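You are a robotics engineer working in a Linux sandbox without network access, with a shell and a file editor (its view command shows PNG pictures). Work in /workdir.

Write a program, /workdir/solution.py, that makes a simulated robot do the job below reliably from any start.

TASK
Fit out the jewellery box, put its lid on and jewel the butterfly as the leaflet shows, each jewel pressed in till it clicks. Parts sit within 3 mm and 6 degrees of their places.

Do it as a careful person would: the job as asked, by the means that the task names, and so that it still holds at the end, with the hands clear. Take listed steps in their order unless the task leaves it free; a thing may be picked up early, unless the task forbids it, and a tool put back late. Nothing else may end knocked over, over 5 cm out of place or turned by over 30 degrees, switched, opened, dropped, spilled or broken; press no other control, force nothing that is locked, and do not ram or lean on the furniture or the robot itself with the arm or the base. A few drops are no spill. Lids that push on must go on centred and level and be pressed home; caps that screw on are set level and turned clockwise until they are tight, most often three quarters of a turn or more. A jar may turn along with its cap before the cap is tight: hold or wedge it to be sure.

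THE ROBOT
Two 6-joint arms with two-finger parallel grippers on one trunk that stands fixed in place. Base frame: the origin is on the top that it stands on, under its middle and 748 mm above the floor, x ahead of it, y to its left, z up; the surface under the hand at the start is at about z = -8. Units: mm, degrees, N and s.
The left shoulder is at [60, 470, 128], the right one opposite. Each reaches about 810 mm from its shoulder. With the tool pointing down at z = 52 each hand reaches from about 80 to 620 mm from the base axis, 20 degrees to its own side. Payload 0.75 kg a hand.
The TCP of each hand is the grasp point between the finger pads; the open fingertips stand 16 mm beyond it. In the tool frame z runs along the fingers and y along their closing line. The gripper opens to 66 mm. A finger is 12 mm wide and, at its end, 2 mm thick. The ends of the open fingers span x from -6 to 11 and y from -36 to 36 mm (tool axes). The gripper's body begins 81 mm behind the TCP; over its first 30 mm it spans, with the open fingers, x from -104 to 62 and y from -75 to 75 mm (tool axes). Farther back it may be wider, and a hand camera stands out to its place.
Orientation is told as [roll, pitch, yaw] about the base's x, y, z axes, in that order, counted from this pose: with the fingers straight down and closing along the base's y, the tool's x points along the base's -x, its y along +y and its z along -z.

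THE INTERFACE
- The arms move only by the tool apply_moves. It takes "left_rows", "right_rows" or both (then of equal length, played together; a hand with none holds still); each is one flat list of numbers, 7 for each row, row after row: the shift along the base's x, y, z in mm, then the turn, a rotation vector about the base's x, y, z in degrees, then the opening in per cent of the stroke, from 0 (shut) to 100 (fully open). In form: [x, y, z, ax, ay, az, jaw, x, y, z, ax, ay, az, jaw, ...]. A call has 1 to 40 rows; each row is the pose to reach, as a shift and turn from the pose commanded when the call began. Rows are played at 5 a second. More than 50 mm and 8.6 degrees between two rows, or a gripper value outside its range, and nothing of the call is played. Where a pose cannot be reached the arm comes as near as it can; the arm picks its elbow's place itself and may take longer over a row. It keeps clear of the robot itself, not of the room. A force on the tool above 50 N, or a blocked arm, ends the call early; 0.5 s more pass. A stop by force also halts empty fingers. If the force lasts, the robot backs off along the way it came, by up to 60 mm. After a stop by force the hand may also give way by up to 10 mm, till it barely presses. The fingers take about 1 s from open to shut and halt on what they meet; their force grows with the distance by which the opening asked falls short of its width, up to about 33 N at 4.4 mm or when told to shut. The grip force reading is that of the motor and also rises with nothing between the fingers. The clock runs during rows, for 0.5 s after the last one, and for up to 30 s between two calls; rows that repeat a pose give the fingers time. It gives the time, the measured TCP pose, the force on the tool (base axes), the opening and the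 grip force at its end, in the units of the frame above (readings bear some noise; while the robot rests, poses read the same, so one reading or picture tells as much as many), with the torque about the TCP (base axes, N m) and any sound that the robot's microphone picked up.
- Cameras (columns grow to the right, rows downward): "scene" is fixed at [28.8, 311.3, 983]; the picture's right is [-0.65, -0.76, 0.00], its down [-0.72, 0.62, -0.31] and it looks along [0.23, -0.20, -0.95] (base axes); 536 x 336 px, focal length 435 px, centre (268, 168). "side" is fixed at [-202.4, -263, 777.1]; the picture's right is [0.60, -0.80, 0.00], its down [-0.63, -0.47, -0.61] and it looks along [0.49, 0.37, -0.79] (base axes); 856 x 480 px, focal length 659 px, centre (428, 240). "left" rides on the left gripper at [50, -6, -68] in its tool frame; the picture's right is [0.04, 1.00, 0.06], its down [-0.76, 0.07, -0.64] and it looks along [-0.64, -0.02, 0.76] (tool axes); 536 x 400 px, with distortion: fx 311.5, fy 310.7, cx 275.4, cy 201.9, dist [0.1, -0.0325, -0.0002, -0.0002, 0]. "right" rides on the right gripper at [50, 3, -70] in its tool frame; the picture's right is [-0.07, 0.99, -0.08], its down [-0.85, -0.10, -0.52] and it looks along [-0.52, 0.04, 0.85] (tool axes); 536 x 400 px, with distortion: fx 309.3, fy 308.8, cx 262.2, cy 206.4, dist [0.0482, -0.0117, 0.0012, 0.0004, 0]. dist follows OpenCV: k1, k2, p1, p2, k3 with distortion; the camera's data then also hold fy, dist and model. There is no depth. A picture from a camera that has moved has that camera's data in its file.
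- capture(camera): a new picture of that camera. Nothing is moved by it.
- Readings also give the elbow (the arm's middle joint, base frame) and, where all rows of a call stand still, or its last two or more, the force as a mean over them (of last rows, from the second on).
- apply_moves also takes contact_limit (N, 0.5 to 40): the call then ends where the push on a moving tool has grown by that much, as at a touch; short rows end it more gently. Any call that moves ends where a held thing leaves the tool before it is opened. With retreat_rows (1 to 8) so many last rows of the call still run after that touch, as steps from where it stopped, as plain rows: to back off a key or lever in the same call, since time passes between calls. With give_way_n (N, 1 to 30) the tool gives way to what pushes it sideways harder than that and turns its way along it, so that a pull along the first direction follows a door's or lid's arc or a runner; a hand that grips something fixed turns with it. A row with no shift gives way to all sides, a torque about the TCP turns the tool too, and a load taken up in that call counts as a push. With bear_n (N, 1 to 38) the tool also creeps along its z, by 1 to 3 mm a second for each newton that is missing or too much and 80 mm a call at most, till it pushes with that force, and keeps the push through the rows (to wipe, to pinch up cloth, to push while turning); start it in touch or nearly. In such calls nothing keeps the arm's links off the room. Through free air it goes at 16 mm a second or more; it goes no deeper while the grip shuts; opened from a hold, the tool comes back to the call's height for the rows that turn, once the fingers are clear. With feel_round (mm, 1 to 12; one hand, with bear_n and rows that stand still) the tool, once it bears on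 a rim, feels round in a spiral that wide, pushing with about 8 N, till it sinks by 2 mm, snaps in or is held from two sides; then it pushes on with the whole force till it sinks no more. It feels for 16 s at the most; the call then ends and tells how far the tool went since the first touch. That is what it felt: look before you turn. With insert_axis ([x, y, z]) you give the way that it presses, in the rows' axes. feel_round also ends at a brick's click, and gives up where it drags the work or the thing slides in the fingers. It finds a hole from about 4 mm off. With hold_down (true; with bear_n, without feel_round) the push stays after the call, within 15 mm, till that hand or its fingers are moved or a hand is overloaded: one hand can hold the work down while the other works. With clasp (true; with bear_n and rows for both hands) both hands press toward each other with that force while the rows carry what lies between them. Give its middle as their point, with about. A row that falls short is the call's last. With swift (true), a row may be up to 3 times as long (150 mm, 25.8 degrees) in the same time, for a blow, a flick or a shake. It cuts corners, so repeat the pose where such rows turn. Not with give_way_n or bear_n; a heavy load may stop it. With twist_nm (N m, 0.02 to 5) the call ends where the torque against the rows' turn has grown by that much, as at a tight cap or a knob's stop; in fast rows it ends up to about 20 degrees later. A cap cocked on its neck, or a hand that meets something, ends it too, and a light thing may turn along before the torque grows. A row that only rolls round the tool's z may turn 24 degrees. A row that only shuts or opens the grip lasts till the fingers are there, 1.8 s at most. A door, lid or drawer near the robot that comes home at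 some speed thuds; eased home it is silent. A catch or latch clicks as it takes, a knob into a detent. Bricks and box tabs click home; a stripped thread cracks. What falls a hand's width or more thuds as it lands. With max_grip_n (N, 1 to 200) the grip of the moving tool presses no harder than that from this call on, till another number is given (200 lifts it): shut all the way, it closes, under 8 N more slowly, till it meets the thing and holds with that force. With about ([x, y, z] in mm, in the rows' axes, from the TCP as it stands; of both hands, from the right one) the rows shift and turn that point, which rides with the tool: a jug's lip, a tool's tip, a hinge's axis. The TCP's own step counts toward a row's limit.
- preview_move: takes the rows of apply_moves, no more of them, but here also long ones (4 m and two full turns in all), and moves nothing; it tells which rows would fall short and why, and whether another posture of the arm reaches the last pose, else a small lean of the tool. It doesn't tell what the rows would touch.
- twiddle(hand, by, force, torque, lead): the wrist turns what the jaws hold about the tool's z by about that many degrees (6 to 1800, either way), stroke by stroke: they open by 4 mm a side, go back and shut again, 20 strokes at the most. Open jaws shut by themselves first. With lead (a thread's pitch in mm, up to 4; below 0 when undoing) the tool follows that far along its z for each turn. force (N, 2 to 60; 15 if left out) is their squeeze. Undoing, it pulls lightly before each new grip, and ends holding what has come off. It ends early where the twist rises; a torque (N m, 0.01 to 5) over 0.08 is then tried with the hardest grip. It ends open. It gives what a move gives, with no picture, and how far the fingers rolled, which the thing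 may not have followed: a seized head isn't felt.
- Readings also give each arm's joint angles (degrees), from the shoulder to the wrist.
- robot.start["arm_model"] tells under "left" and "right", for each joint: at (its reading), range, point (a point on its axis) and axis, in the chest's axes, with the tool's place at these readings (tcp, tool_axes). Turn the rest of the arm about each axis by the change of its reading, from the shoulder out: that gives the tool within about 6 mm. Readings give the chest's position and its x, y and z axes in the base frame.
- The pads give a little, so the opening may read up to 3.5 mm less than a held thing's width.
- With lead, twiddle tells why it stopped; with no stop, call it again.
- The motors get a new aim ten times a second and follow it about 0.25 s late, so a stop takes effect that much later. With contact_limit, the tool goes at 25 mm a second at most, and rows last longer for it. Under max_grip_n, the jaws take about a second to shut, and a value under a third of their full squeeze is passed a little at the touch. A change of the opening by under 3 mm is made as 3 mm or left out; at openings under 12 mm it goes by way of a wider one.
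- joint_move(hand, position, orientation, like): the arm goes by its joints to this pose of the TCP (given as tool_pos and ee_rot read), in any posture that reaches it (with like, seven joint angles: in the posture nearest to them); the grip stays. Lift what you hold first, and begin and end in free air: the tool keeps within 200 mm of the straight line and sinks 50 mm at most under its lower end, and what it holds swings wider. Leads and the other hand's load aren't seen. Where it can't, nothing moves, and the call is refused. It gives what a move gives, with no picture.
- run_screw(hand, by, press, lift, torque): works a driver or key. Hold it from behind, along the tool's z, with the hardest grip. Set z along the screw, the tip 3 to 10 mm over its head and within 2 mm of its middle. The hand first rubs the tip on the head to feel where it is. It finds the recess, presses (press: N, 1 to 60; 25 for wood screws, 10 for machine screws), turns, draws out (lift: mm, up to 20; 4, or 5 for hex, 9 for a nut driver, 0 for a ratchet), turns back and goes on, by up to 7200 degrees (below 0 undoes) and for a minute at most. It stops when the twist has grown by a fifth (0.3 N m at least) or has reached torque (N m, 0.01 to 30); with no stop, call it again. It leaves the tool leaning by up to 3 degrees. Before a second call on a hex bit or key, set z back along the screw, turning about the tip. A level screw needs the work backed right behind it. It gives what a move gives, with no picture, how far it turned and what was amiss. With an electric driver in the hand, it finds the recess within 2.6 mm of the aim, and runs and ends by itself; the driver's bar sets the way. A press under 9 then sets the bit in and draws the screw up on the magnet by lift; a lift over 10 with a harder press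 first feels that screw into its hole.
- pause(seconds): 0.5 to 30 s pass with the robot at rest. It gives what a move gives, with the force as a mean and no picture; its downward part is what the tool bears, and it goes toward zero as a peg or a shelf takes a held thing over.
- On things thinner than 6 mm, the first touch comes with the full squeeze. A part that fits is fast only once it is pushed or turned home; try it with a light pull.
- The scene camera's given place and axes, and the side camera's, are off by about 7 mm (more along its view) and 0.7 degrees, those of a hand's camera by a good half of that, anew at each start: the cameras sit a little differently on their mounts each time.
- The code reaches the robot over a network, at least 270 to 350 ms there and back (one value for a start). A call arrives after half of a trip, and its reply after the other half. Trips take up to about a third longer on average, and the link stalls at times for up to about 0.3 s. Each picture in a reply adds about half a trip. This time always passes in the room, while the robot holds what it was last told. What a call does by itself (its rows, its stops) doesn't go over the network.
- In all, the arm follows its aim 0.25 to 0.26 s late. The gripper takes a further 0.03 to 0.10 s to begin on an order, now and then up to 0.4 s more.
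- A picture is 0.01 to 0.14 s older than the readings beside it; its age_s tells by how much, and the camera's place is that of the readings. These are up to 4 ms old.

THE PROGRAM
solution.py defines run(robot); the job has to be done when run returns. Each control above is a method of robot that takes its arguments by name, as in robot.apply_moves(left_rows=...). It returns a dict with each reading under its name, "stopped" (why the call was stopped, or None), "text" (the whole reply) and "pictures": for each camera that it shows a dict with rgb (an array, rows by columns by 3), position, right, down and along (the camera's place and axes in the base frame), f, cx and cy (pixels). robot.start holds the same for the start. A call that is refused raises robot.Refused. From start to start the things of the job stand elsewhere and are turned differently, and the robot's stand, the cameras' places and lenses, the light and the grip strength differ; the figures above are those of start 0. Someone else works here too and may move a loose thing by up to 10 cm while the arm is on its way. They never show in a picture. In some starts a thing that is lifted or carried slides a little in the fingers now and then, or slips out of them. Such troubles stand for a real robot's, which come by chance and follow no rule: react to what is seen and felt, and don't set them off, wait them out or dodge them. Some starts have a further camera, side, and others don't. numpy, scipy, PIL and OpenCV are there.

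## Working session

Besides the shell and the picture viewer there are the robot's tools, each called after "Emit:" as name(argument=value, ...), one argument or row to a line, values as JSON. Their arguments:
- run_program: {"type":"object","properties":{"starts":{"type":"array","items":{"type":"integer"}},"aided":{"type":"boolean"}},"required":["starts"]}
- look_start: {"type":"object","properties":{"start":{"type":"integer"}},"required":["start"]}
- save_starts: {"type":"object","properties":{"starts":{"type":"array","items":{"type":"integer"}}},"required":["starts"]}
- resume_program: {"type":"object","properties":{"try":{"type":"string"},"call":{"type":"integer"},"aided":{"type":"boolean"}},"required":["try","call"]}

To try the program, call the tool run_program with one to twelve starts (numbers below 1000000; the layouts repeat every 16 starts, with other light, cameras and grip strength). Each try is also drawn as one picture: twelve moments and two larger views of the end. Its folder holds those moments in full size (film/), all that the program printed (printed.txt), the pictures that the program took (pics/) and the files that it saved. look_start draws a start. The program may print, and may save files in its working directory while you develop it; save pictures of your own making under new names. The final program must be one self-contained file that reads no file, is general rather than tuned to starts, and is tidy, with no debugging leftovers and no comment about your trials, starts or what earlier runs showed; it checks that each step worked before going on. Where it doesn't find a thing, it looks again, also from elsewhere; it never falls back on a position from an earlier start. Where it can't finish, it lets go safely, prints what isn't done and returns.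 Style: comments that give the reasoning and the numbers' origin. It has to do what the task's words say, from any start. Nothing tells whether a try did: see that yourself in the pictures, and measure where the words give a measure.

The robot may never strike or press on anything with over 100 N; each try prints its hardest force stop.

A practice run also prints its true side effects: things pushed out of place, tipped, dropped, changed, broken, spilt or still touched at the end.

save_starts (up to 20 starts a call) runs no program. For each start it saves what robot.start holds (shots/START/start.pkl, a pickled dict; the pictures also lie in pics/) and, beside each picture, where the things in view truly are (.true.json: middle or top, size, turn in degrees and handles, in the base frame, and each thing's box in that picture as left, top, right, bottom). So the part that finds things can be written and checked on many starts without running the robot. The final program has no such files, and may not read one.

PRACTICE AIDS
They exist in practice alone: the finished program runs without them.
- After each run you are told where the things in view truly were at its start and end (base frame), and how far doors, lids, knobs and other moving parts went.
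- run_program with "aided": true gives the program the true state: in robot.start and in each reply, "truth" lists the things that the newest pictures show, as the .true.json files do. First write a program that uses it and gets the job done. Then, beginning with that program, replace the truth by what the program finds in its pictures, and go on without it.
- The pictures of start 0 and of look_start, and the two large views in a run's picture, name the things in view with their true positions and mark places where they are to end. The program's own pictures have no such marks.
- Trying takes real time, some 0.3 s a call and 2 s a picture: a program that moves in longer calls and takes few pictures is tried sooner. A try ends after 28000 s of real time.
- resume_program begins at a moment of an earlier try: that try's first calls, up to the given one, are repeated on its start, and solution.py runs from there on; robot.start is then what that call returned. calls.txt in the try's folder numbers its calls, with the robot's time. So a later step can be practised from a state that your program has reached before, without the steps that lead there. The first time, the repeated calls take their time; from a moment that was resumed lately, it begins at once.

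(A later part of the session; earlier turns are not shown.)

```bash
cd /workdir && ls && ls runs | tail -15 && cat runs/028_start171/notes.txt | tail -60
```

```text
an1.py
an2.py
base0.py
box0.py
build.py
cal0.py
cal1.py
cal2.py
cal3.py
cal4.py
dev_log.py
dev_run.py
du.py
e1.py
e2.py
e3.py
e4.py
e5.py
e6.py
e7.py
ed.py
fing0.py
fits0.pkl
fits1.pkl
fr0.py
fr1.py
holds.pkl
hues.pkl
insp.pkl
insp_h.pkl
insp_s.pkl
jw.pkl
jw0.pkl
jw1.pkl
kin0.py
lid0.py
lidtex.npy
mkres.py
mont.py
mounts.pkl
o0.txt
o1.txt
o2.txt
pics
recal.py
res.py
runs
seat.pkl
seatl.pkl
shots
sol.py
solution.py
src
src_ctx10
src_ctx3
src_ctx4
src_ctx5
src_ctx6
src_ctx7
src_ctx8
src_ctx9
st1.py
st2.py
st3.py
st4.py
start0
surv.pkl
t1.py
t10.py
t11.py
t12.py
t13.py
t14.py
t15.py
t2.py
t20.py
t21.py
t22.py
t23.py
t24.py
t25.py
t26.py
t27.py
t28.py
t29.py
t3.py
t30.py
t31.py
t32.py
t33.py
t34.py
t35.py
t36.py
t37.py
t38.py
t39.py
t4.py
t40.py
t41.py
t42.py
t43.py
t44.py
t45.py
t46.py
t47.py
t48.py
t49.py
t5.py
t50.py
t51.py
t52.py
t53.py
t54.py
t55.py
t56.py
t57.py
t58.py
t59.py
t6.py
t60.py
t61.py
t62.py
t63.py
t64.py
t65.py
t7.py
t70.py
t71.py
t72.py
t73.py
t74.py
t75.py
t76.py
t77.py
t78.py
t79.py
t8.py
t80.py
t81.py
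t82.py
t83.py
t84.py
t9.py
t_scan.py
traj.py
truth.py
upto.py
v
wing0.py
x1.py
x2.py
x3.py
x4.py
x5.py
x6.py
x_cal.py
x_help.py
027_start155
027_start156
027_start74
028_start160
028_start161
028_start162
028_start164
028_start166
028_start167
028_start168
028_start169
028_start170
028_start171
028_start173
028_start174
777 1814s check_hold gap 22.40 0.93/27 [ 0.  -0.  -0.  -0.   0.1 -0. ]  slid [ 0.9 -0.  -1. ] [ 0.   0.2 -0. ] TRUE large tea [318 256  86] y-127 t0
777 1814s track lid 1 True 1.00/52 [ 0.   0.  -0.   0.   0.  -0.1]
783 1826s heard: snap
785 1829s lower from [-0.1  0.2  7.4] to [ 2.1  1.6 -1.1] push 22.20
787 1832s press push 10.90 off [ 2.6 -0.9 -0.9] clicks 1
794 1843s track lid 3 True 1.00/170 [ 2.5 -1.4  0.2  0.   0.  -0.1]
794 1843s in_host 0.98/121 [ 0.   0.  -0.3 -0.   0.   0. ]
794 1843s inspect left True ['large tea'] [318.6 255.7  67.6] y-15 t0 TRUE large tea [320 254  69] y-127 t0 off [ 0.   0.  -0.3 -0.   0.   0. ]
794 1843s MARK 
794 1843s ===== 13 large purple jewel
798 1851s inspect left True ['large pur'] [247.1  31.2  12.5] y-0 t0 TRUE large pur [247  31  14] y-60 t0 
798 1851s plan left lean 0 at [ 0.   0.  -1.7] cost 12.54 open 34.00 direct 1.9s
802 1862s track jewel 3 True 0.91/61 [ 0.4  0.1  0.  -0.   0.  -0. ]
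804 1865s track jewel 1 True 0.86/66 [-0.1  0.1  0.  -0.  -0.   0. ]
806 1870s lower from [-0.4 -0.6  0.2] to [-0.4 -0.6  0.2] push 4.80
808 1872s check_hold gap 22.00 1.00/29 [ 0.4  0.  -0.  -0.   0.  -0. ]  slid [ 0.5  0.  -1.1] [-0.   0.3 -0. ] TRUE large pur [246  31  14] y-60 t0
811 1882s check_hold gap 22.00 0.89/25 [ 0.  -0.  -0.7  0.   0.2 -0. ]  slid [ 0.6 -0.  -1.8] [ 0.   0.5 -0. ] TRUE large pur [409 154 126] y135 t0
811 1882s track lid 3 True 0.94/101 [-0.4 -0.7  0.3 -0.  -0.   0.1]
813 1885s check_hold gap 22.00 0.93/26 [ 0.1  0.  -0.  -0.   0.2 -0. ]  slid [ 0.7  0.  -1.8] [-0.   0.8 -0. ] TRUE large pur [409 155  84] y135 t0
813 1885s track lid 1 True 1.00/54 [ 0.3  0.1 -0.1  0.  -0.  -0.1]
819 1896s heard: snap
821 1900s lower from [0.5 0.  5.9] to [-0.7 -0.5 -0.5] push 17.40
823 1903s press push 11.10 off [ 0.5 -0.5 -0.3] clicks 1
830 1916s track lid 3 True 1.00/174 [-0.5 -0.1 -0.2 -0.  -0.  -0.2]
830 1916s in_host 0.94/116 [ 0.1 -0.4 -0.2 -0.   0.   0. ]
830 1916s inspect left True ['large pur'] [407.1 155.6  67.6] y-15 t0 TRUE large pur [408 154  69] y134 t0 off [ 0.1 -0.4 -0.2 -0.   0.   0. ]
830 1916s MARK 
830 1916s ===== 14 large purple jewel
836 1932s inspect right True ['large pur'] [ 237.4 -136.4   12.6] y-0 t0 TRUE large pur [ 235 -136   14] y-158 t0 
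836 1932s plan right lean 0 at [ 0.   0.  -1.7] cost 13.13 open 34.00 VIA TABLE 2.1s
840 1943s track jewel 3 True 0.76/50 [ 0.3  0.8  0.   0.  -0.  -0. ]
842 1946s track jewel 1 True 0.70/58 [ 0.  -0.2  0.   0.  -0.  -0. ]
845 1955s lower from [-0.1  0.5  0.1] to [-0.1  0.5  0.1] push 5.50
847 1956s check_hold gap 22.40 0.73/22 [ 0.2 -0.1 -0.  -0.  -0.1 -0. ]  slid [ 0.1 -0.1 -0.5] [-0.   0.2 -0. ] TRUE large pur [ 236 -137   14] y-158 t0
850 1964s check_hold gap 22.40 0.76/22 [ 0.   0.1 -1.   0.   0.2 -0. ]  slid [ 0.2 -0.1 -1.6] [-0.   0.4 -0. ] TRUE large pur [159 -38  34] y127 t0
855 1974s lower from [-0.1  0.4  6.3] to [-0.4 -1.   1. ] push 19.80
863 1996s inspect left True ['large pur'] [160.9 -36.8   7.6] y0 t0 TRUE large pur [159 -36   9] y127 t0 
863 1996s plan left lean 0 at [ 0.   0.  -1.7] cost 0.00 open 34.00 direct 0.7s
867 2006s track jewel 3 True 0.87/58 [ 0.5 -0.2  0.   0.  -0.   0. ]
869 2009s track jewel 1 True 0.82/62 [-0.1 -0.1  0.  -0.  -0.  -0. ]
873 2020s lower from [ 0.5 -2.1 -3. ] to [ 0.5 -2.1 -3. ] push 3.00
875 2022s check_hold gap 22.40 0.79/22 [-0.1  0.3 -0.1  0.   0.3 -0. ]  slid [-0.4  0.3 -3.5] [ 0.   0.1 -0. ] TRUE large pur [160 -34   9] y127 t0
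878 2031s check_hold gap 22.40 1.00/28 [ 0.  -0.   0.3  0.  -0.   0. ]  slid [-0.3  0.2 -3.2] [0.1 0.1 0. ] TRUE large pur [311 182 123] y-23 t0
878 2031s track lid 3 True 0.98/79 [ 0.6 -0.1  0.5  0.   0.   0. ]
880 2034s check_hold gap 22.40 0.96/27 [-0.   0.1 -0.  -0.  -0.1 -0. ]  slid [-0.3  0.3 -3.2] [ 0.  -0.1  0. ] TRUE large pur [313 181  86] y-23 t0
880 2034s track lid 1 True 1.00/46 [-0.1 -0.1 -0.2  0.  -0.  -0.1]
889 2051s lower from [-0.3 -0.5  6.1] to [-0.9 -2.  -7.6] push 12.00
897 2063s press push 41.10 off [-0.3 -2.6 -7.8] clicks 0
904 2075s track lid 3 True 0.99/164 [-0.4  3.3 -0.2  0.   0.  -0.9]
904 2075s in_host 0.99/164 [-0.4  3.3 -0.2  0.   0.  -0.9]
904 2075s inspect left True ['large pur'] [310.5 186.7  69. ] y0 t0 TRUE large pur [311 185  70] y-20 t0 off [-0.   0.1  1.   0.  -0.   1.3]
908 2084s track lid 3 True 1.00/79 [-0.1  0.1  0.3  0.   0.   0.1]
914 2095s lower from [0.  0.4 8.9] to [ 0.4 -0.6 -5.5] push 5.60
916 2098s heard: snap
918 2101s press push 19.50 off [ -1.4  -1.3 -10. ] clicks 1
919 2104s push_home jewel ok
924 2111s track lid 3 True 1.00/181 [-0.7  0.  -0.2 -0.   0.  -0.7]
924 2111s in_host 0.93/120 [-0.2  0.2 -0.1 -0.  -0.  -0. ]
924 2111s inspect left True ['large pur'] [309.3 187.4  67.9] y-17 t0 TRUE large pur [311 186  69] y-22 t0 off [-0.2  0.2 -0.1 -0.  -0.  -0. ]
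926 2121s MARK end
```

```bash
cd /workdir && wc -l src/* && cat src/80_fit.py
```

```text
   127 src/10_geometry.py
   270 src/20_arm.py
   332 src/30_view.py
   138 src/40_shapes.py
   399 src/45_things.py
   245 src/50_bench.py
   193 src/60_stock.py
    86 src/70_plan.py
   277 src/80_fit.py
  2067 total

# ---------------------------------------------------------------------------------------------
# The job.
# ---------------------------------------------------------------------------------------------

class Fitter(Planner):
    """Picks the parts up, carries them and seats them."""

    def __init__(self, robot):
        super().__init__(robot)
        # (kind, host, seat) in the leaflet's order. The pad goes in the middle cell on the clasp's side.
        standing = FLOOR + DIVIDER_TOP
        self.steps = [("long divider", self.box, pose(Z * standing)),
                      *[("short divider", self.box, pose((x, 0, standing), rot_z(90))) for x in (SLOT_X, -SLOT_X)],
                      ("ring pad", self.box, pose((0, -(INNER_Y + DIVIDER_HALF) / 2, FLOOR + PAD_HALVES[2]))),
                      ("lid", self.box, pose(Z * LID_ON_BOX)),
                      *[(kind, self.lid, pose(hole + Z * BEZEL))
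                        for kind, pair in zip(JEWELS, LID_HOLES.reshape(-1, 2, 3)) for hole in pair]]

    def open_steps(self):
        return [(kind, host, seat) for kind, host, seat in self.steps
                if not any(part.seat is seat for part in host.guests)]

    def pick(self, arm, part, grasp, opening):
        def goal(back=0.0):
            return shifted(part.pose @ grasp.pose @ pose(Z * min(18 - back, 0)), up * min(back, 18))

        # The hand comes along its fingers, which keeps the part in the picture. The last stretch leads down in their
        # plane, so that neither brushes it.
        across = (part.pose @ grasp.pose)[:3, 1]
        up = unit(Z - across * across[2])
        self.travel(arm, self.lifted(arm, goal(40)))
        arm.jaws(opening)
        for back, doubt in ((40, 3), (22, 1)):
            arm.glide(goal(back), step=20)
            if not part.track([arm.look()], doubt, 0.5):
                raise Trouble(f"the {part.name} is no longer where it was")
        arm.settle(goal(18), 1.0)
        self.failures.append(goal())                 # until it has worked
        arm.glide(goal(), step=4, learn=False)
        arm.lower(goal(), 1.5)
        if arm.over(goal()) > 2.5:
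            raise Trouble(f"the fingers met something on their way to the {part.name}")
        arm.jaws(0)
        if not 0.45 * grasp.width < arm.gap < grasp.width + 2:
            arm.jaws(opening)
            raise Trouble(f"the fingers missed the {part.name}")
        self.failures.pop()
        # The jaws centre and align the part; along their faces it stays as it is.
        off = pose_twist(inverse(arm.tool()) @ goal()) * (1, 0, 1, 0, 1, 0)
        arm.load, arm.grasp, arm.hold = part, grasp, twist_pose(off) @ inverse(grasp.pose)
        part.pressed, part.pushes, arm.hold_seen = False, 0, False
        self.check_hold(arm, arm.look())
        arm.glide(shifted(arm.tool(), Z * 35), step=6)

    def check_hold(self, arm, view):
        """See how the load sits in the fingers; it may have slid. False if that cannot be made out."""
        part, grip = arm.load, inverse(arm.hold) @ pose(TIP - 4 * Z)
        if arm.gap < 0.3 * arm.grasp.width:
            raise Trouble(f"the {part.name} has slipped out")
        fit = best_fit([part.in_hand(view, grip, not arm.hold_seen)], 0.85 * part.least_share)
        if fit:
            part.pose, arm.hold, arm.hold_seen = fit.pose, inverse(arm.tool()) @ fit.pose, True
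        return bool(fit)

    def let_go(self, arm, opening):
        arm.load.pose = arm.tool() @ arm.hold
        arm.load = None
        arm.jaws(opening)
        arm.glide(self.lifted(arm, arm.tool()))

    def set_down(self, arm):
        part = arm.load
        station = self.at_table(arm, part, arm.grasp, self.free_spot(arm, part))
        if station.pose is None:
            raise Trouble(f"there is no room to set the {part.name} down")
        self.travel(arm, shifted(station.pose @ inverse(arm.hold), Z * 25))
        self.check_hold(arm, arm.look())
        T = station.pose @ inverse(arm.hold)
        arm.glide(shifted(T, Z * 6), step=6)
        arm.lower(T, min(self.table + 2 - apply(T, TIP)[2], -4))
        if part in self.dividers:
            arm.bear(10)             # in case it has swivelled in the fingers, this stands it on its whole edge
        arm.bear(0)
        self.let_go(arm, station.opening)

    def press(self, arm, part):
        """Push harder step by step, up to the part's force or a step beyond its click."""
        try:
            for force in np.arange(8, part.press + 1, 4):
                clicked = arm.clicked
                arm.bear(force)
                # At a reading of 50 N the robot stops and backs off, which would pull at a part that it holds.
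                if clicked or (arm.load and arm.push > 38):
                    break
            arm.bear(4)          # with no push left at all, the arm might pull
        except Trouble as trouble:
            print(trouble)

    def gone_in(self, arm, end, tries):
        """Whether the load, lowered toward this pose of the hand, has found its seat. If it seems so, it is pressed."""
        part, height = arm.load, arm.over(end)
        guided = part.guided[0] < height < part.guided[1] or arm.clicked
        if guided and not part.drop:
            self.press(arm, part)
        if not guided or arm.clicked or part not in self.jewels:
            return guided
        # A jewel that has not clicked is either a tight fit, or its peg stands beside the hole.
        if arm.over(end) < height - 2.5:
            raise Trouble("the jewel has given way in the fingers")
        return height < 2 or tries > 0

    def seat(self, arm):
        def goal(stage, nudge=(0, 0, 0)):
            return host.pose @ seat @ shifted(stage, nudge) @ inverse(arm.hold)

        def aim(height, doubt):
            if norm(pose_twist(arm.hold @ arm.grasp.pose)[3:]) > 15 or not arm.reaches(goal(stages[0][0])):
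                raise Trouble(f"the {part.name} has swivelled in the fingers")
            self.travel(arm, goal(stages[0][0], Z * height))
            view = arm.look()
            known = self.check_hold(arm, view)
            # The lid fills the picture, so it goes by the last sight of the box and by touch.
            if part is not self.lid and not host.track([view.without([part])], doubt) and doubt > 1:
                host.lost = True
                raise Trouble(f"the {host.name} is no longer where it was")
            return known

        part, host = arm.load, arm.load.host
        station = self.at_seat(arm, part, arm.grasp, part.symmetry)
        if station.pose is None:
            raise Trouble(f"the seat of the {part.name} is out of reach")
        seat = inverse(host.pose) @ shifted(station.pose, -Z * part.drop)
        stages = part.way_in(seat)
        for tries, nudge in enumerate(part.nudges):
            if not any([aim(45, 3), aim(6, 1)]) and tries:
                raise Trouble(f"the {part.name} has shifted in the fingers")
            way = [[goal(stage, nudge) for stage in stretch] for stretch in stages]
            end = shifted(way[-1][-1], Z * (part.drop - stages[-1][-1][2, 3]))
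            if part.drop:
                end[2, 3] = (station.pose @ arm.grasp.pose)[2, 3]
            arm.glide(way[0][0], step=3)
            arm.settle(way[0][0])
            arm.clicked = False
            for stretch in (way[0][1:], *way[1:]):
                arm.glide(*stretch, step=1.7, learn=False)
                if arm.over(stretch[-1]) > 6:
                    break
            else:
                arm.lower(end, 1 if part.drop else part.guided[0] - 0.5)
            if self.gone_in(arm, end, tries):
                self.let_go(arm, station.opening)
                part.pressed = arm.clicked or part not in self.jewels
                return
            self.failures += [end] * (tries == 0)
            arm.glide(shifted(arm.tool(), Z * (8 - arm.over(way[0][0]))), step=4)
        raise Trouble(f"the {part.name} does not go in")

    def push_home(self, part):
        """Press on top of a part in its seat with the tips of the shut fingers, and feel whether it is down."""
        def goal(height=0.0, side=1):
            return shifted(host.pose @ place, Z * (height - part.drop) + side * astray)

        host, arm, top = part.host, self.nearer_arm(part.pose[:3, 3]), Grasp(Z * part.hull[:, 2].max(), 90, 0, -5)
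        astray = (part.pose - host.pose @ part.seat)[:3, 3] * (X + Y) * (part is self.pad)
        station = self.at_seat(arm, part, top, range(0, 360, 30))
        if station.pose is None:
            raise Trouble(f"the {part.name} is out of reach")
        place = inverse(host.pose) @ station.pose @ top.pose
        self.travel(arm, self.lifted(arm, goal()))
        arm.jaws(0)
        arm.glide(goal(45), step=20)
        if not host.track([arm.look().without([part])], 3):
            raise Trouble(f"the {host.name} is no longer where it was")
        arm.glide(goal(9), step=8)
        arm.settle(goal(9), 1.0)
        arm.clicked = False
        arm.lower(goal())
        self.press(arm, part)
        part.pressed = arm.clicked if part in self.jewels else arm.over(goal()) < 4
        part.pushes += 1
        if astray.any():
            arm.glide(goal(arm.over(goal()) - 3, side=-1), step=1, learn=False)       # drags it to its middle
        arm.glide(self.lifted(arm, arm.tool()))

    def carry(self, part):
        """Take a part to its seat, or else to a place on the table from which that can be done."""
        arm, grasp, start, direct = self.plan(part)
        part.pose = start.pose
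        self.pick(arm, part, grasp, start.opening)
        if not direct:
            return self.set_down(arm)
        try:
            self.seat(arm)
        except Trouble as trouble:
            if part is self.lid or not part.host.lost:
                raise
            print(f"{trouble}; looking again")
            self.locate(part.host, arm)
            self.seat(arm)

    def recover(self):
        """After a mishap: get the hand empty and clear."""
        arm = self.working
        if not arm:
            return
        if arm.load and arm.gap < 0.3 * arm.grasp.width:
            arm.load.pose = arm.tool() @ arm.hold
            arm.load.lost, arm.load = True, None
        self.travel(arm, self.lifted(arm, arm.tool()))
        if arm.load:
            self.set_down(arm)

    def review(self):
        """Fitting one part may have disturbed another. Such a divider counts as loose again."""
        views = self.locate(self.box)
        for divider in self.dividers:
            self.box.guests.remove(divider)
            fit = divider.in_host(views)
            divider.pose = fit.pose if fit else self.box.pose @ divider.seat
            if fit and divider.within(divider.leeway):
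                self.box.guests.append(divider)

    def advance(self, kind, host, seat):
        """Look at the part for this step and do what it needs next. The step is done once it is seen in its seat."""
        part = self.fetch(kind, host, seat)
        if part.pressed and part.within(part.leeway):
            host.guests.append(part)
            if part is self.pad:
                self.review()
            if part is self.lid:
                self.take_stock()
        elif part.pushes < 2 and (part.within(part.leeway) or part.within(part.in_seat)):
            self.push_home(part)
        else:
            self.carry(part)

    def work(self):
        """Go through the steps in their order. Each gets twenty rounds, and a round with a mishap counts twice."""
        rounds, mishap = Counter(), False
        while self.open_steps():
            _, host, seat = self.open_steps()[0]
            rounds[id(seat)] += 1 + mishap
            if rounds[id(seat)] > 20:
                return
            try:
                if mishap:
                    self.recover()
                if not self.clasp_found:
                    self.calibrate()
                    self.find_clasp()
                elif mishap and not (host is self.box and norm((self.lid.pose - host.pose)[:2, 3]) < 120):
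                    self.locate(host)        # it may have been pushed; but a box under its lid cannot be measured
                if not self.jewels:
                    self.take_stock()
                self.advance(*self.open_steps()[0])
                mishap = False
            except (Trouble, self.robot.Refused) as trouble:
                print(f"{trouble}; looking again")
                mishap = True

    def withdraw(self):
        """Get the hands empty and out of the way."""
        for _ in range(3):
            try:
                self.recover()
                return self.park()
            except (Trouble, self.robot.Refused) as trouble:
                print(trouble)


def run(robot):
    fitter = Fitter(robot)
    fitter.work()
    fitter.withdraw()
    missing = [kind for kind, _, _ in fitter.open_steps()]
    print("Not fitted: " + ", ".join(missing) if missing else "All parts are fitted.")
```

```bash
cd /workdir && cat src/60_stock.py && grep -n "lid" runs/028_start171/notes.txt | grep -v "track lid 1" | head -80
```

```text
# ---------------------------------------------------------------------------------------------
# Finding the things, and finding them again when they have moved.
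# ---------------------------------------------------------------------------------------------

class Stock(Bench):
    """Keeps track of where everything lies."""

    clasp_found = False

    def close_views(self, arm, point, distance, ways=(-Z, -Z), unlike=()):
        first = self.look_at(arm, point, distance, ways[0], unlike)
        return [first, self.look_at(arm, point, distance, ways[1], [*unlike, first])]

    def locate(self, thing, arm=None):
        """Search for box or lid round its last place, then measure it from close by. Gives those close views."""
        middle, facing, views, thing.lost = thing.pose[:3, 3], thing.pose[:3, 0], [], True
        arm = arm or self.nearer_arm(middle)
        for shift in np.vstack([(0, 0, 0), ring(80, 4), Y * 220, Y * -220]):
            views.append(self.look_at(arm, middle + shift, 320, unlike=views[-1:]))
            fit = self.spot(thing, views[-1:], middle + shift, 170) or self.spot(thing, views, middle, 170)
            if not fit:
                continue
            if thing is self.lid and fit.pose[2, 3] < self.table + BOX_TOP - 12:        # in case it has come off again
                thing.pressed, self.box.guests = False, [part for part in self.box.guests if part is not thing]
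            # The box looks alike both ways round, but being pushed does not turn it that far.
            yaw = heading(fit.pose[:3, 0]) + 180 * (thing is self.box and fit.pose[:3, 0] @ facing < 0)
            thing.pose, thing.lost = pose((*fit.pose[:2, 3], self.table + self.height(thing)), rot_z(yaw)), False
            close = self.close_views(arm, apply(thing.pose, thing.hull).mean(0), 230)
            thing.lost = not thing.track(close, 4)
            if not thing.lost:
                return close
        raise Trouble(f"the {thing.name} is nowhere to be seen")

    def find_clasp(self):
        """Tell the box's front from its back, by the pictures from all round it and if need be by more."""
        views = [view for thing, view, seen in self.sightings
                 if thing is self.box and norm((view.pose @ seen - self.box.pose)[:3, 3]) < 5]
        for side in (1, -1, 1, -1, 0):
            votes = sum(self.box.clasp_votes(view) for view in views)
            if abs(votes) > 0.3 * abs(side):
                self.box.pose, self.clasp_found = self.box.pose @ pose(R=rot_z(180 * (votes < 0))), True
                return
            wall = apply(self.box.pose, (0, side * BOX_Y, 35))
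            views.append(self.look_at(self.nearer_arm(wall), wall, 230, self.box.pose[:3, :3] @ (0, -side, -1),
                                      views[-2:]))
        raise Trouble("the clasp cannot be made out")

    def survey(self, wide):
        """Pictures of the parts' side of the bench, which is to the right of the box; or of all of it."""
        rows = np.arange(-500, 700, 110) if wide else self.box.pose[1, 3] + np.arange(-420, 0, 110)
        views = []
        for k, y in enumerate(rows[::-1]):
            for x in (200, 340)[::(-1) ** k]:
                point = np.array([x, y, self.table + 15])
                views.append(self.look_at(self.nearer_arm(point), point, 260))
        return views

    def find_board(self, views, middle, radius):
        hits = scan(views, board_edges(Z), middle, radius, range(0, 360, 3), 3)
        fit = best_fit([fit_pose(views, board_edges, T, (4, 4, 1, 0.1, 0.1, 3), FINE) for _, T in hits], 0.45)
        if fit:
            self.board.pose, self.board.lost = fit.pose, False

    def find_dividers(self, views, middle, radius):
        for divider in self.dividers:
            if not divider.done:
                hits = [hit for floor in (BOARD_TOP, 0) for hit in
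                        scan(views, divider.edges(Z), middle + Z * (floor + DIVIDER_TOP), radius, range(0, 180, 2), 2)]
                fit = best_fit([fit_pose(views, divider.edges, T, (4, 3, 2, 0.1, 0.5, 2), FINE)
                                for score, T in hits if score > 0.2], 0.8)
                divider.lost = not fit
                if fit:
                    divider.pose = fit.pose
                    views = [view.without([divider]) for view in views]

    def leads(self, views, middle, radius, search, colours, width):
        """(strength, place, colour) of what may be a part of this width on the table or on the box, the best first."""
        found = []
        known = [thing for thing in self.placed() if thing is not self.board]
        for floor, reach, hidden in ((middle, radius, known),
                                     (self.box.pose[:3, 3] + Z * (52 if self.lid.done else 20), 130, self.lid.guests)):
            cell = 1.35 + width / 48
            places = level_grid(floor + Z * (8 + width / 4), cell, int(2 * reach / cell))
            flat = [top_down(view.without(hidden), places) for view in views]
            # Many things are grey, so a grey spot counts for less.
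            found += [(strength * (0.7 if colour == GREY else 1), place, colour)
                      for colour in colours for strength, place in spots(flat, places, colour, width)
                      if (floor is middle) != (np.abs(apply(inverse(self.box.pose), place)[:2]) < (BOX_X, BOX_Y)).all()]
        found = [lead for lead in found if lead[0] > (0.07 if search else 0.13) and norm(lead[1]) > TRUNK_RADIUS + 20]
        return sorted(found, key=self.promise, reverse=True)

    def promise(self, lead):
        """Spots at the far back are likely drawings on the leaflet, and places tried in vain make way for others."""
        strength, place, _ = lead
        return strength * 0.4 ** ((place[0] > 440) + sum(norm((place - blank)[:2]) < 15 for blank in self.blanks))

    def find_pad(self, views, middle, radius, search):
        self.pad.lost = True
        for _, place, _ in self.leads(views, middle, radius, search, [PURPLE], 80)[:3]:
            self.pad.pose = pose(place)
            if self.inspect(self.pad, self.nearer_arm(place)):
                return

    def find_jewels(self, views, middle, radius, search):
        # A faint spot does not show in every survey, so earlier ones are kept; only the last search starts afresh.
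        self.jewels = [jewel for jewel in self.jewels if jewel.done or (search < 2 and not jewel.lost)]
        most = len(self.jewels) - len(self.lid.guests) + 16 + 5 * search
        leads = self.leads(views, middle, radius, search, [GREY, *HUES] + [DARK] * bool(search), 32)
        for strength, place, _ in leads:
            colours = {lead[2] for lead in leads if norm(lead[1] - place) < 15 and lead[0] > 0.7 * strength}
            if search > 1 or colours & {GREY, DARK}:
                colours = HUES
            jewel = Jewel([kind for kind in JEWELS if JEWELS[kind][1] in colours], pose(place))
            if len(self.jewels) < most and not jewel.near(self.jewels, 15):
                self.jewels.append(jewel)

    def take_stock(self, search=0):
        """Find the board and all loose parts but the lid. The first time, the arms are also calibrated there.

        A first search for a missing part also follows up faint spots; a second one covers the whole bench.
        """
        wide = search > 1
        views, first_time = self.survey(wide), self.board.lost
        middle = np.array([290, 100 if wide else self.box.pose[1, 3] - 250, self.table])
        area = middle, 620 if wide else 280
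        self.find_board(views, *area)
        self.find_dividers([view.without([self.box]) for view in views], *area)
        # The metal back of a jewel mirrors the table, so it takes pictures from all round to bring it out.
        if (first_time or (search and self.pad.done)) and not self.board.lost:
            for arm, count in ((self.right, 6), (self.left, 4)):
                views += self.circle(arm, self.board.pose[:3, 3], count)
                if first_time:
                    self.polish(arm, views, [thing for thing in (self.board, *self.dividers) if not thing.lost])
        if not self.pad.done:
            self.find_pad(views, *area, search)
        if self.pad.done or not self.jewels:
            self.find_jewels(views, *area, search)

    def inspect(self, part, arm):
        """Look closely at a part, and at its host if it is in or on that. False if the part is not there."""
        part.lost, host, fit = True, part.host, None
        ways = np.array(part.sight_lines) @ rot_z(heading(part.pose[:3, 0])).T
        views = self.close_views(arm, part.pose[:3, 3], part.look_from, ways)
        hosted = host and part is not self.lid and norm(part.off_seat()[:3]) < 30
        if hosted:
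            place = inverse(host.pose) @ part.pose
            if not host.track([view.without([part]) for view in views], 3):
                self.locate(host, arm)
                views = self.close_views(arm, (host.pose @ place)[:3, 3], part.look_from, ways)
            part.pose = host.pose @ place
            fit = part.in_host(views)
        fit = fit or part.recognise(views)
        if not fit and part.doubtful:
            fit = part.recognise(self.close_views(arm, part.pose[:3, 3], part.look_from, ways, views))
        if fit:
            part.pose = fit.pose
            # A doubtful jewel that rests on nothing known is a drawing on the leaflet; one in a filled hole is no news.
            part.lost = part in self.jewels and (not (hosted or self.ground(part) or fit.worth > 0.8)
                                                 or part.near(self.lid.guests, 8))
        if part.lost:
            self.blanks.append(part.pose[:3, 3])
        return not part.lost

    def ground(self, jewel):
        """Two pictures leave a jewel's height in doubt, so rest it on table, board or lid. False if it is on none."""
        floors = [0, BOARD_TOP]
        if not self.board.lost:
            place = apply(inverse(self.board.pose), jewel.pose[:3, 3])[:2]
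            beyond = (np.abs(place) - (BOARD_X, BOARD_Y)).max()
            floors = [0] * int(beyond > -6) + [BOARD_TOP] * int(beyond < 6)
            if norm(BOARD_HOLES[:, :2] - place).min() < 7 and tilt(jewel.pose) < 5:
                floors = [BOARD_TOP + BEZEL - PEG_END]
        rise = min(self.table + np.r_[floors, LID_ON_BOX - 2] - apply(jewel.pose, jewel.hull)[:, 2].min(), key=abs)
        if abs(rise) < 5:
            jewel.pose = shifted(jewel.pose, Z * 0.85 * rise)
        return abs(rise) < 5

    def fetch(self, kind, host, seat):
        """A loose part of this kind, freshly seen; the one that was on its way to this seat comes first."""
        fitter = self.nearer_arm((host.pose @ seat)[:3, 3])
        for search in range(3):
            if search and kind in self.lid.kinds:
                self.locate(self.lid)
            elif search:
                self.take_stock(search)
            for part in sorted(self.parts(), key=lambda part: (part.seat is not seat, len(part.kinds) > 2)):
                if kind in part.kinds and not part.done and not part.lost:
                    part.host, part.seat, place = host, seat, part.pose[:3, 3]
                    arm = fitter if norm((fitter.shoulder - place)[:2]) < 600 else self.nearer_arm(place)
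                    if self.inspect(part, arm) and kind in part.kinds:
                        return part
        raise Trouble(f"the {kind} is nowhere to be seen")
13:136 371s check_hold gap 2.80 0.97/70 [ 0.1 -0.1 -0.  -0.   0.9 -0.2]  slid [ 1.  -0.1 -3. ] [-0.   0.9 -0.2] TRUE long divi [328 -57  24] y88 t1
14:139 380s check_hold gap 2.80 0.40/29 [-0.1  0.   0.2  0.  -0.6  0.1] UNSEEN slid [ 1.  -0.1 -3. ] [-0.   0.9 -0.2] TRUE long divi [352 193 116] y-16 t3
16:141 383s check_hold gap 2.80 0.50/36 [-0.1  0.1  0.2  0.  -0.6  0. ] UNSEEN slid [ 1.  -0.1 -3. ] [-0.   0.9 -0.2] TRUE long divi [353 192  79] y-16 t3
30:181 476s check_hold gap 2.80 0.98/47 [ 0.   0.  -0.2 -0.   0.2 -0.1]  slid [ 0.4  0.1 -1.5] [-0.   0.1 -0.1] TRUE short div [361 -17  24] y87 t0
31:185 490s check_hold gap 2.80 0.83/40 [ 0.  -0.  -0.  -0.   0.1 -0.1]  slid [ 0.4  0.1 -1.6] [-0.   0.2 -0.2] TRUE short div [379 189 121] y-106 t4
33:187 493s check_hold gap 2.80 0.88/42 [ 0.1 -0.  -0.1  0.   0.1  0. ]  slid [ 0.5  0.  -1.6] [-0.   0.3 -0.2] TRUE short div [380 190  81] y-106 t5
47:229 592s check_hold gap 2.80 0.96/45 [ 0.1  0.  -0.2  0.   0.2 -0.1]  slid [ 0.4  0.1 -0.2] [ 0.   0.5 -0.1] TRUE short div [392 -20  24] y86 t0
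48:232 602s check_hold gap 2.80 0.83/39 [ 0.1  0.   0.  -0.   0.   0. ]  slid [ 0.5  0.1 -0.2] [-0.   0.5 -0.1] TRUE short div [324 203 119] y-106 t4
50:234 606s check_hold gap 2.80 0.83/39 [ 0.   0.  -0.1 -0.   0.1 -0. ]  slid [ 0.5  0.1 -0.3] [-0.   0.6 -0.2] TRUE short div [323 205  82] y-106 t4
64:271 691s check_hold gap 34.30 0.69/94 [-0.5 -0.1  0.9  0.2 -0.7  0.1]  slid [-2.6 -0.1  1. ] [ 0.2 -0.9  0.1] TRUE purple ri [ 370 -126   25] y166 t0
65:274 702s check_hold gap 34.30 0.68/93 [-0.1 -0.  -0.   0.3  0.2  0. ]  slid [-2.7 -0.1  1. ] [ 0.5 -0.7  0.2] TRUE purple ri [139 -44  39] y0 t3
72:297 753s check_hold gap 30.80 0.89/117 [-0.   0.   1.4 -0.1  0.  -0.1]  slid [-1.2  0.  -0.3] [-0.1 -0.6 -0.1] TRUE purple ri [138 -42  14] y-1 t0
73:300 761s check_hold gap 30.80 0.85/113 [-0.2  0.   0.3 -0.  -0.1 -0.2]  slid [-1.4  0.1  0.1] [-0.2 -0.7 -0.3] TRUE purple ri [345 172 116] y-16 t0
75:302 764s check_hold gap 30.80 0.87/114 [ 0.1  0.  -0.1 -0.  -0.1  0.1]  slid [-1.4  0.1 -0. ] [-0.2 -0.8 -0.2] TRUE purple ri [344 172  76] y-16 t0
87:320 804s ===== 4 lid
88:324 810s inspect left True ['lid'] [272.1 440.3  13.2] y80 t0 TRUE butterfly [277 440  17] y79 t0 
90:328 819s track lid 3 True 0.89/193 [ 0.1  0.1 -0.3 -0.   0.   0. ]
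93:334 829s check_hold gap 12.90 0.81/126 [-0.4  0.  -0.1 -0.2 -0.2  0.1]  slid [-0.5  0.1 -0.4] [-0.2 -0.2  0.1] TRUE butterfly [277 439  17] y79 t0
94:337 839s check_hold gap 12.90 0.83/129 [-0.  0. -0. -0. -0. -0.]  slid [-0.5  0.1 -0.4] [-0.3 -0.2  0.1] TRUE butterfly [348 194 113] y-16 t1
95:339 842s check_hold gap 12.90 0.82/127 [ 0.  0. -0.  0.  0. -0.]  slid [-0.5  0.1 -0.4] [-0.3 -0.2  0.1] TRUE butterfly [351 194  76] y-16 t0
98:359 877s inspect left True ['lid'] [349.8 193.9  57.4] y-15 t0 TRUE butterfly [351 192  61] y-16 t0 off [ 0.9 -0.5 -0.2  0.  -0.   0. ]
107:396 971s check_hold gap 16.10 0.95/19 [ 0.2  0.   0.  -0.  -0.1 -0. ]  slid [ 0.9  0.  -0.4] [-0.  -0.4 -0. ] TRUE small pin [374  73   8] y-131 t0
108:399 978s check_hold gap 16.10 1.00/20 [-0.  -0.  -0.2 -0.  -0.1 -0. ]  slid [ 0.8  0.  -0.6] [-0.  -0.5 -0. ] TRUE small pin [385 203 116] y168 t1
109:399 978s track lid 3 True 1.00/136 [ 0.5 -0.8  0.1 -0.   0.  -0.1]
110:401 982s check_hold gap 16.10 0.95/19 [-0.  -0.   0.1 -0.  -0.  -0. ]  slid [ 0.8  0.  -0.5] [-0.  -0.5 -0. ] TRUE small pin [385 203  79] y168 t1
115:417 1011s track lid 3 True 0.96/414 [-0.3 -0.3 -0.1 -0.   0.   0. ]
125:437 1062s check_hold gap 16.40 0.61/25 [ 0.9  0.3 -0.2  0.  -0.  -0. ] UNSEEN slid [-1.5  0.  -0.8] [ 0.  -0.1  0. ] TRUE small pin [238 -94  13] y-73 t0
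126:440 1070s check_hold gap 16.40 1.00/20 [ 1.1  0.2  0.   0.  -0.1 -0. ]  slid [-0.3  0.2 -0.8] [ 0.  -0.3 -0. ] TRUE small pin [331 220 120] y-44 t0
127:440 1070s track lid 3 True 0.98/123 [ 0.2 -0.2  0.3 -0.   0.  -0. ]
128:442 1074s check_hold gap 16.40 0.46/19 [-0.1 -0.1  0.2  0.   0.   0. ] UNSEEN slid [-0.3  0.2 -0.8] [ 0.  -0.3 -0. ] TRUE small pin [329 219  81] y-44 t0
133:460 1107s track lid 3 True 0.96/322 [ 0.5 -0.  -0.2  0.   0.   0. ]
145:485 1169s check_hold gap 16.40 1.00/20 [ 0.1  0.1 -0.   0.   0.1 -0. ]  slid [-0.6  0.1 -0.7] [ 0.   0.1 -0. ] TRUE small tea [240 -51  14] y-87 t1
146:488 1176s check_hold gap 16.40 0.90/18 [-0.   0.   0.1 -0.  -0.1 -0. ]  slid [-0.7  0.1 -0.6] [-0. -0. -0.] TRUE small tea [370 170 116] y3 t1
147:488 1176s track lid 3 True 0.98/92 [-0.  -0.4  0.3 -0.  -0.  -0.1]
148:490 1180s check_hold gap 16.40 0.90/18 [-0.  -0.1  0.1 -0.  -0.   0. ]  slid [-0.7  0.  -0.5] [-0.  -0.1 -0. ] TRUE small tea [372 170  81] y3 t1
153:508 1213s track lid 3 True 0.96/485 [-0.   0.3 -0.2 -0.  -0.  -0.1]
163:529 1270s check_hold gap 16.40 0.83/25 [-0.1  0.1 -0.1 -0.   0.2 -0. ]  slid [ 0.2  0.1 -0.4] [-0.  -0.2 -0. ] TRUE small tea [280 -96  13] y105 t0
164:532 1282s check_hold gap 16.40 0.60/18 [ 0.1  0.  -0.2  0.   0.2  0. ] UNSEEN slid [ 0.2  0.1 -0.4] [-0.  -0.2 -0. ] TRUE small tea [322 184 118] y-166 t1
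165:532 1282s track lid 3 True 1.00/114 [-0.  -0.5  0.4  0.  -0.  -0. ]
166:534 1285s check_hold gap 16.40 0.93/28 [ 0.2 -0.1 -0.7  0.   0.1 -0. ]  slid [ 0.4 -0.  -1.1] [-0.  -0.1 -0. ] TRUE small tea [323 184  81] y-166 t1
171:556 1329s track lid 3 True 1.00/288 [-0.2  1.4  0.   0.   0.  -0.3]
181:571 1369s check_hold gap 16.40 1.00/20 [-0.1  0.1 -0.  -0.  -0.1  0. ]  slid [-0.5  0.1 -0.8] [-0.  -0.1  0. ] TRUE small blu [243 -10  13] y-12 t0
182:574 1377s check_hold gap 16.40 1.00/20 [-0.   0.   0.1 -0.  -0.2 -0. ]  slid [-0.5  0.1 -0.7] [-0.  -0.2 -0. ] TRUE small blu [407 185 116] y-88 t1
183:574 1377s track lid 3 True 0.97/112 [ 0.1  0.4  0.2 -0.  -0.  -0. ]
184:576 1380s check_hold gap 16.40 0.95/19 [-0.   0.1  0.   0.  -0.1 -0. ]  slid [-0.5  0.2 -0.6] [-0.  -0.3 -0. ] TRUE small blu [409 187  80] y-88 t1
189:592 1409s track lid 3 True 0.97/238 [ 0.2 -0.4  0.1 -0.  -0.   0.1]
199:607 1442s check_hold gap 16.10 1.00/20 [ 0.5 -0.1  0.  -0.  -0.2  0. ]  slid [-0.6 -0.1 -0.7] [-0.  -0.2  0. ] TRUE small blu [ 278 -138   13] y98 t0
200:610 1451s check_hold gap 16.10 1.00/20 [ 0.   0.1 -0.7 -0.   0.1 -0. ]  slid [-0.6 -0.  -1.4] [-0. -0.  0.] TRUE small blu [158 -36  34] y22 t0
207:635 1509s check_hold gap 16.10 1.00/20 [ 0.4  0.1 -0.   0.   0.2  0. ]  slid [ 1.4  0.1 -0.1] [0.  0.3 0. ] TRUE small blu [158 -34   8] y22 t0
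208:638 1518s check_hold gap 16.10 1.00/20 [ 0.   0.   0.5  0.  -0.1  0. ]  slid [1.4 0.1 0.3] [0.  0.2 0. ] TRUE small blu [299 218 119] y-84 t0
209:638 1518s track lid 3 True 0.99/124 [ 0.2  0.1  0.  -0.  -0.  -0. ]
210:640 1521s check_hold gap 16.10 1.00/20 [-0.  -0.1  0.   0.  -0.1 -0. ]  slid [1.4 0.1 0.4] [0.  0.1 0. ] TRUE small blu [299 218  80] y-84 t0
215:656 1549s track lid 3 True 0.97/254 [0.1 0.3 0.3 0.  0.  0.1]
225:672 1591s check_hold gap 22.00 0.79/23 [ 0.2 -0.  -0.  -0.   0.1  0. ]  slid [ 0.3 -0.  -0.3] [-0.   0.1  0. ] TRUE large tea [286 -14  14] y66 t0
226:675 1598s check_hold gap 22.00 1.00/29 [ 0.  -0.1 -0.1 -0.  -0.  -0. ]  slid [ 0.3 -0.1 -0.4] [-0.  0. -0.] TRUE large tea [420 211 118] y20 t0
227:675 1598s track lid 3 True 1.00/73 [-0.4  0.  -0.2  0.  -0.  -0.1]
228:677 1602s check_hold gap 22.00 0.93/27 [ 0.  0. -0. -0.  0. -0.]  slid [ 0.4 -0.1 -0.4] [-0.   0.1 -0. ] TRUE large tea [421 212  80] y21 t0
232:687 1621s check_hold gap 22.00 0.70/23 [ 0.2  0.3  5.5  0.  -0.   0. ]  slid [0.6 0.3 5.1] [-0.  0.  0.] TRUE large tea [421 213 115] y20 t17
233:687 1621s track lid 3 FAILED 0.22/15 [ 5.9  0.8  0.3  0.  -0.   0.8]
234:687 1621s TROUBLE the lid is no longer where it was
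236:693 1631s track lid 4 True 1.00/316 [-0.1  0.7  5.8  0.   0.   0. ]
237:693 1631s locate lid [362.9 206.4  63.2] y-15 t0 TRUE butterfly [364 204  67] y-15 t0
238:695 1635s check_hold gap 22.00 0.64/21 [ 0.   0.1  1.5  0.  -0.   0. ] UNSEEN slid [0.6 0.3 5.1] [-0.  0.  0.] TRUE large tea [436 224 131] y66 t21
239:695 1635s track lid 3 True 1.00/98 [-0.6 -0.1  0.3  0.   0.  -0. ]
240:697 1638s check_hold gap 22.00 0.73/24 [ 0.1  0.1  1.4 -0.  -0.1  0. ]  slid [0.6 0.4 6.5] [-0. -0.  0.] TRUE large tea [434 225  91] y66 t21
244:723 1684s track lid 3 True 0.98/243 [ 1.4 -0.7 -0.1 -0.  -0.  -0.3]
251:735 1710s check_hold gap 22.00 0.70/31 [-0.1  0.2  0.1  0.   0.2  0. ]  slid [ 0.9  0.2 -0.3] [0.  0.2 0. ] TRUE large tea [435 222  73] y66 t27
252:738 1716s check_hold gap 22.00 0.76/34 [ 0.1  0.1 -0.1  0.   0.   0. ]  slid [ 0.9  0.3 -0.4] [0.  0.2 0. ] TRUE large tea [435 222 126] y62 t3
253:738 1716s track lid 3 True 0.99/100 [ 0.1  0.1 -0.   0.   0.   0.1]
254:740 1720s check_hold gap 22.00 0.84/37 [ 0.3  0.  -0.9 -0.  -0.2 -0. ]  slid [ 1.3  0.4 -1.3] [ 0. -0.  0.] TRUE large tea [436 223  86] y62 t3
259:756 1748s track lid 3 True 1.00/258 [ 1.2 -1.9  0.2 -0.  -0.  -0.5]
269:771 1791s check_hold gap 22.40 0.93/27 [ 0.4 -0.  -0.   0.   0.2 -0. ]  slid [ 0.8 -0.  -0.9] [ 0.   0.1 -0. ] TRUE large tea [283 -56  14] y-82 t0
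270:775 1811s check_hold gap 22.40 0.83/24 [ 0.   0.1 -0.1  0.  -0.   0. ]  slid [ 0.8  0.  -1. ] [0.  0.1 0. ] TRUE large tea [317 255 124] y-127 t0
271:775 1811s track lid 3 True 0.99/71 [ 0.6  0.6 -0.2  0.   0.   0.2]
272:777 1814s check_hold gap 22.40 0.93/27 [ 0.  -0.  -0.  -0.   0.1 -0. ]  slid [ 0.9 -0.  -1. ] [ 0.   0.2 -0. ] TRUE large tea [318 256  86] y-127 t0
277:794 1843s track lid 3 True 1.00/170 [ 2.5 -1.4  0.2  0.   0.  -0.1]
287:808 1872s check_hold gap 22.00 1.00/29 [ 0.4  0.  -0.  -0.   0.  -0. ]  slid [ 0.5  0.  -1.1] [-0.   0.3 -0. ] TRUE large pur [246  31  14] y-60 t0
288:811 1882s check_hold gap 22.00 0.89/25 [ 0.  -0.  -0.7  0.   0.2 -0. ]  slid [ 0.6 -0.  -1.8] [ 0.   0.5 -0. ] TRUE large pur [409 154 126] y135 t0
289:811 1882s track lid 3 True 0.94/101 [-0.4 -0.7  0.3 -0.  -0.   0.1]
290:813 1885s check_hold gap 22.00 0.93/26 [ 0.1  0.  -0.  -0.   0.2 -0. ]  slid [ 0.7  0.  -1.8] [-0.   0.8 -0. ] TRUE large pur [409 155  84] y135 t0
```

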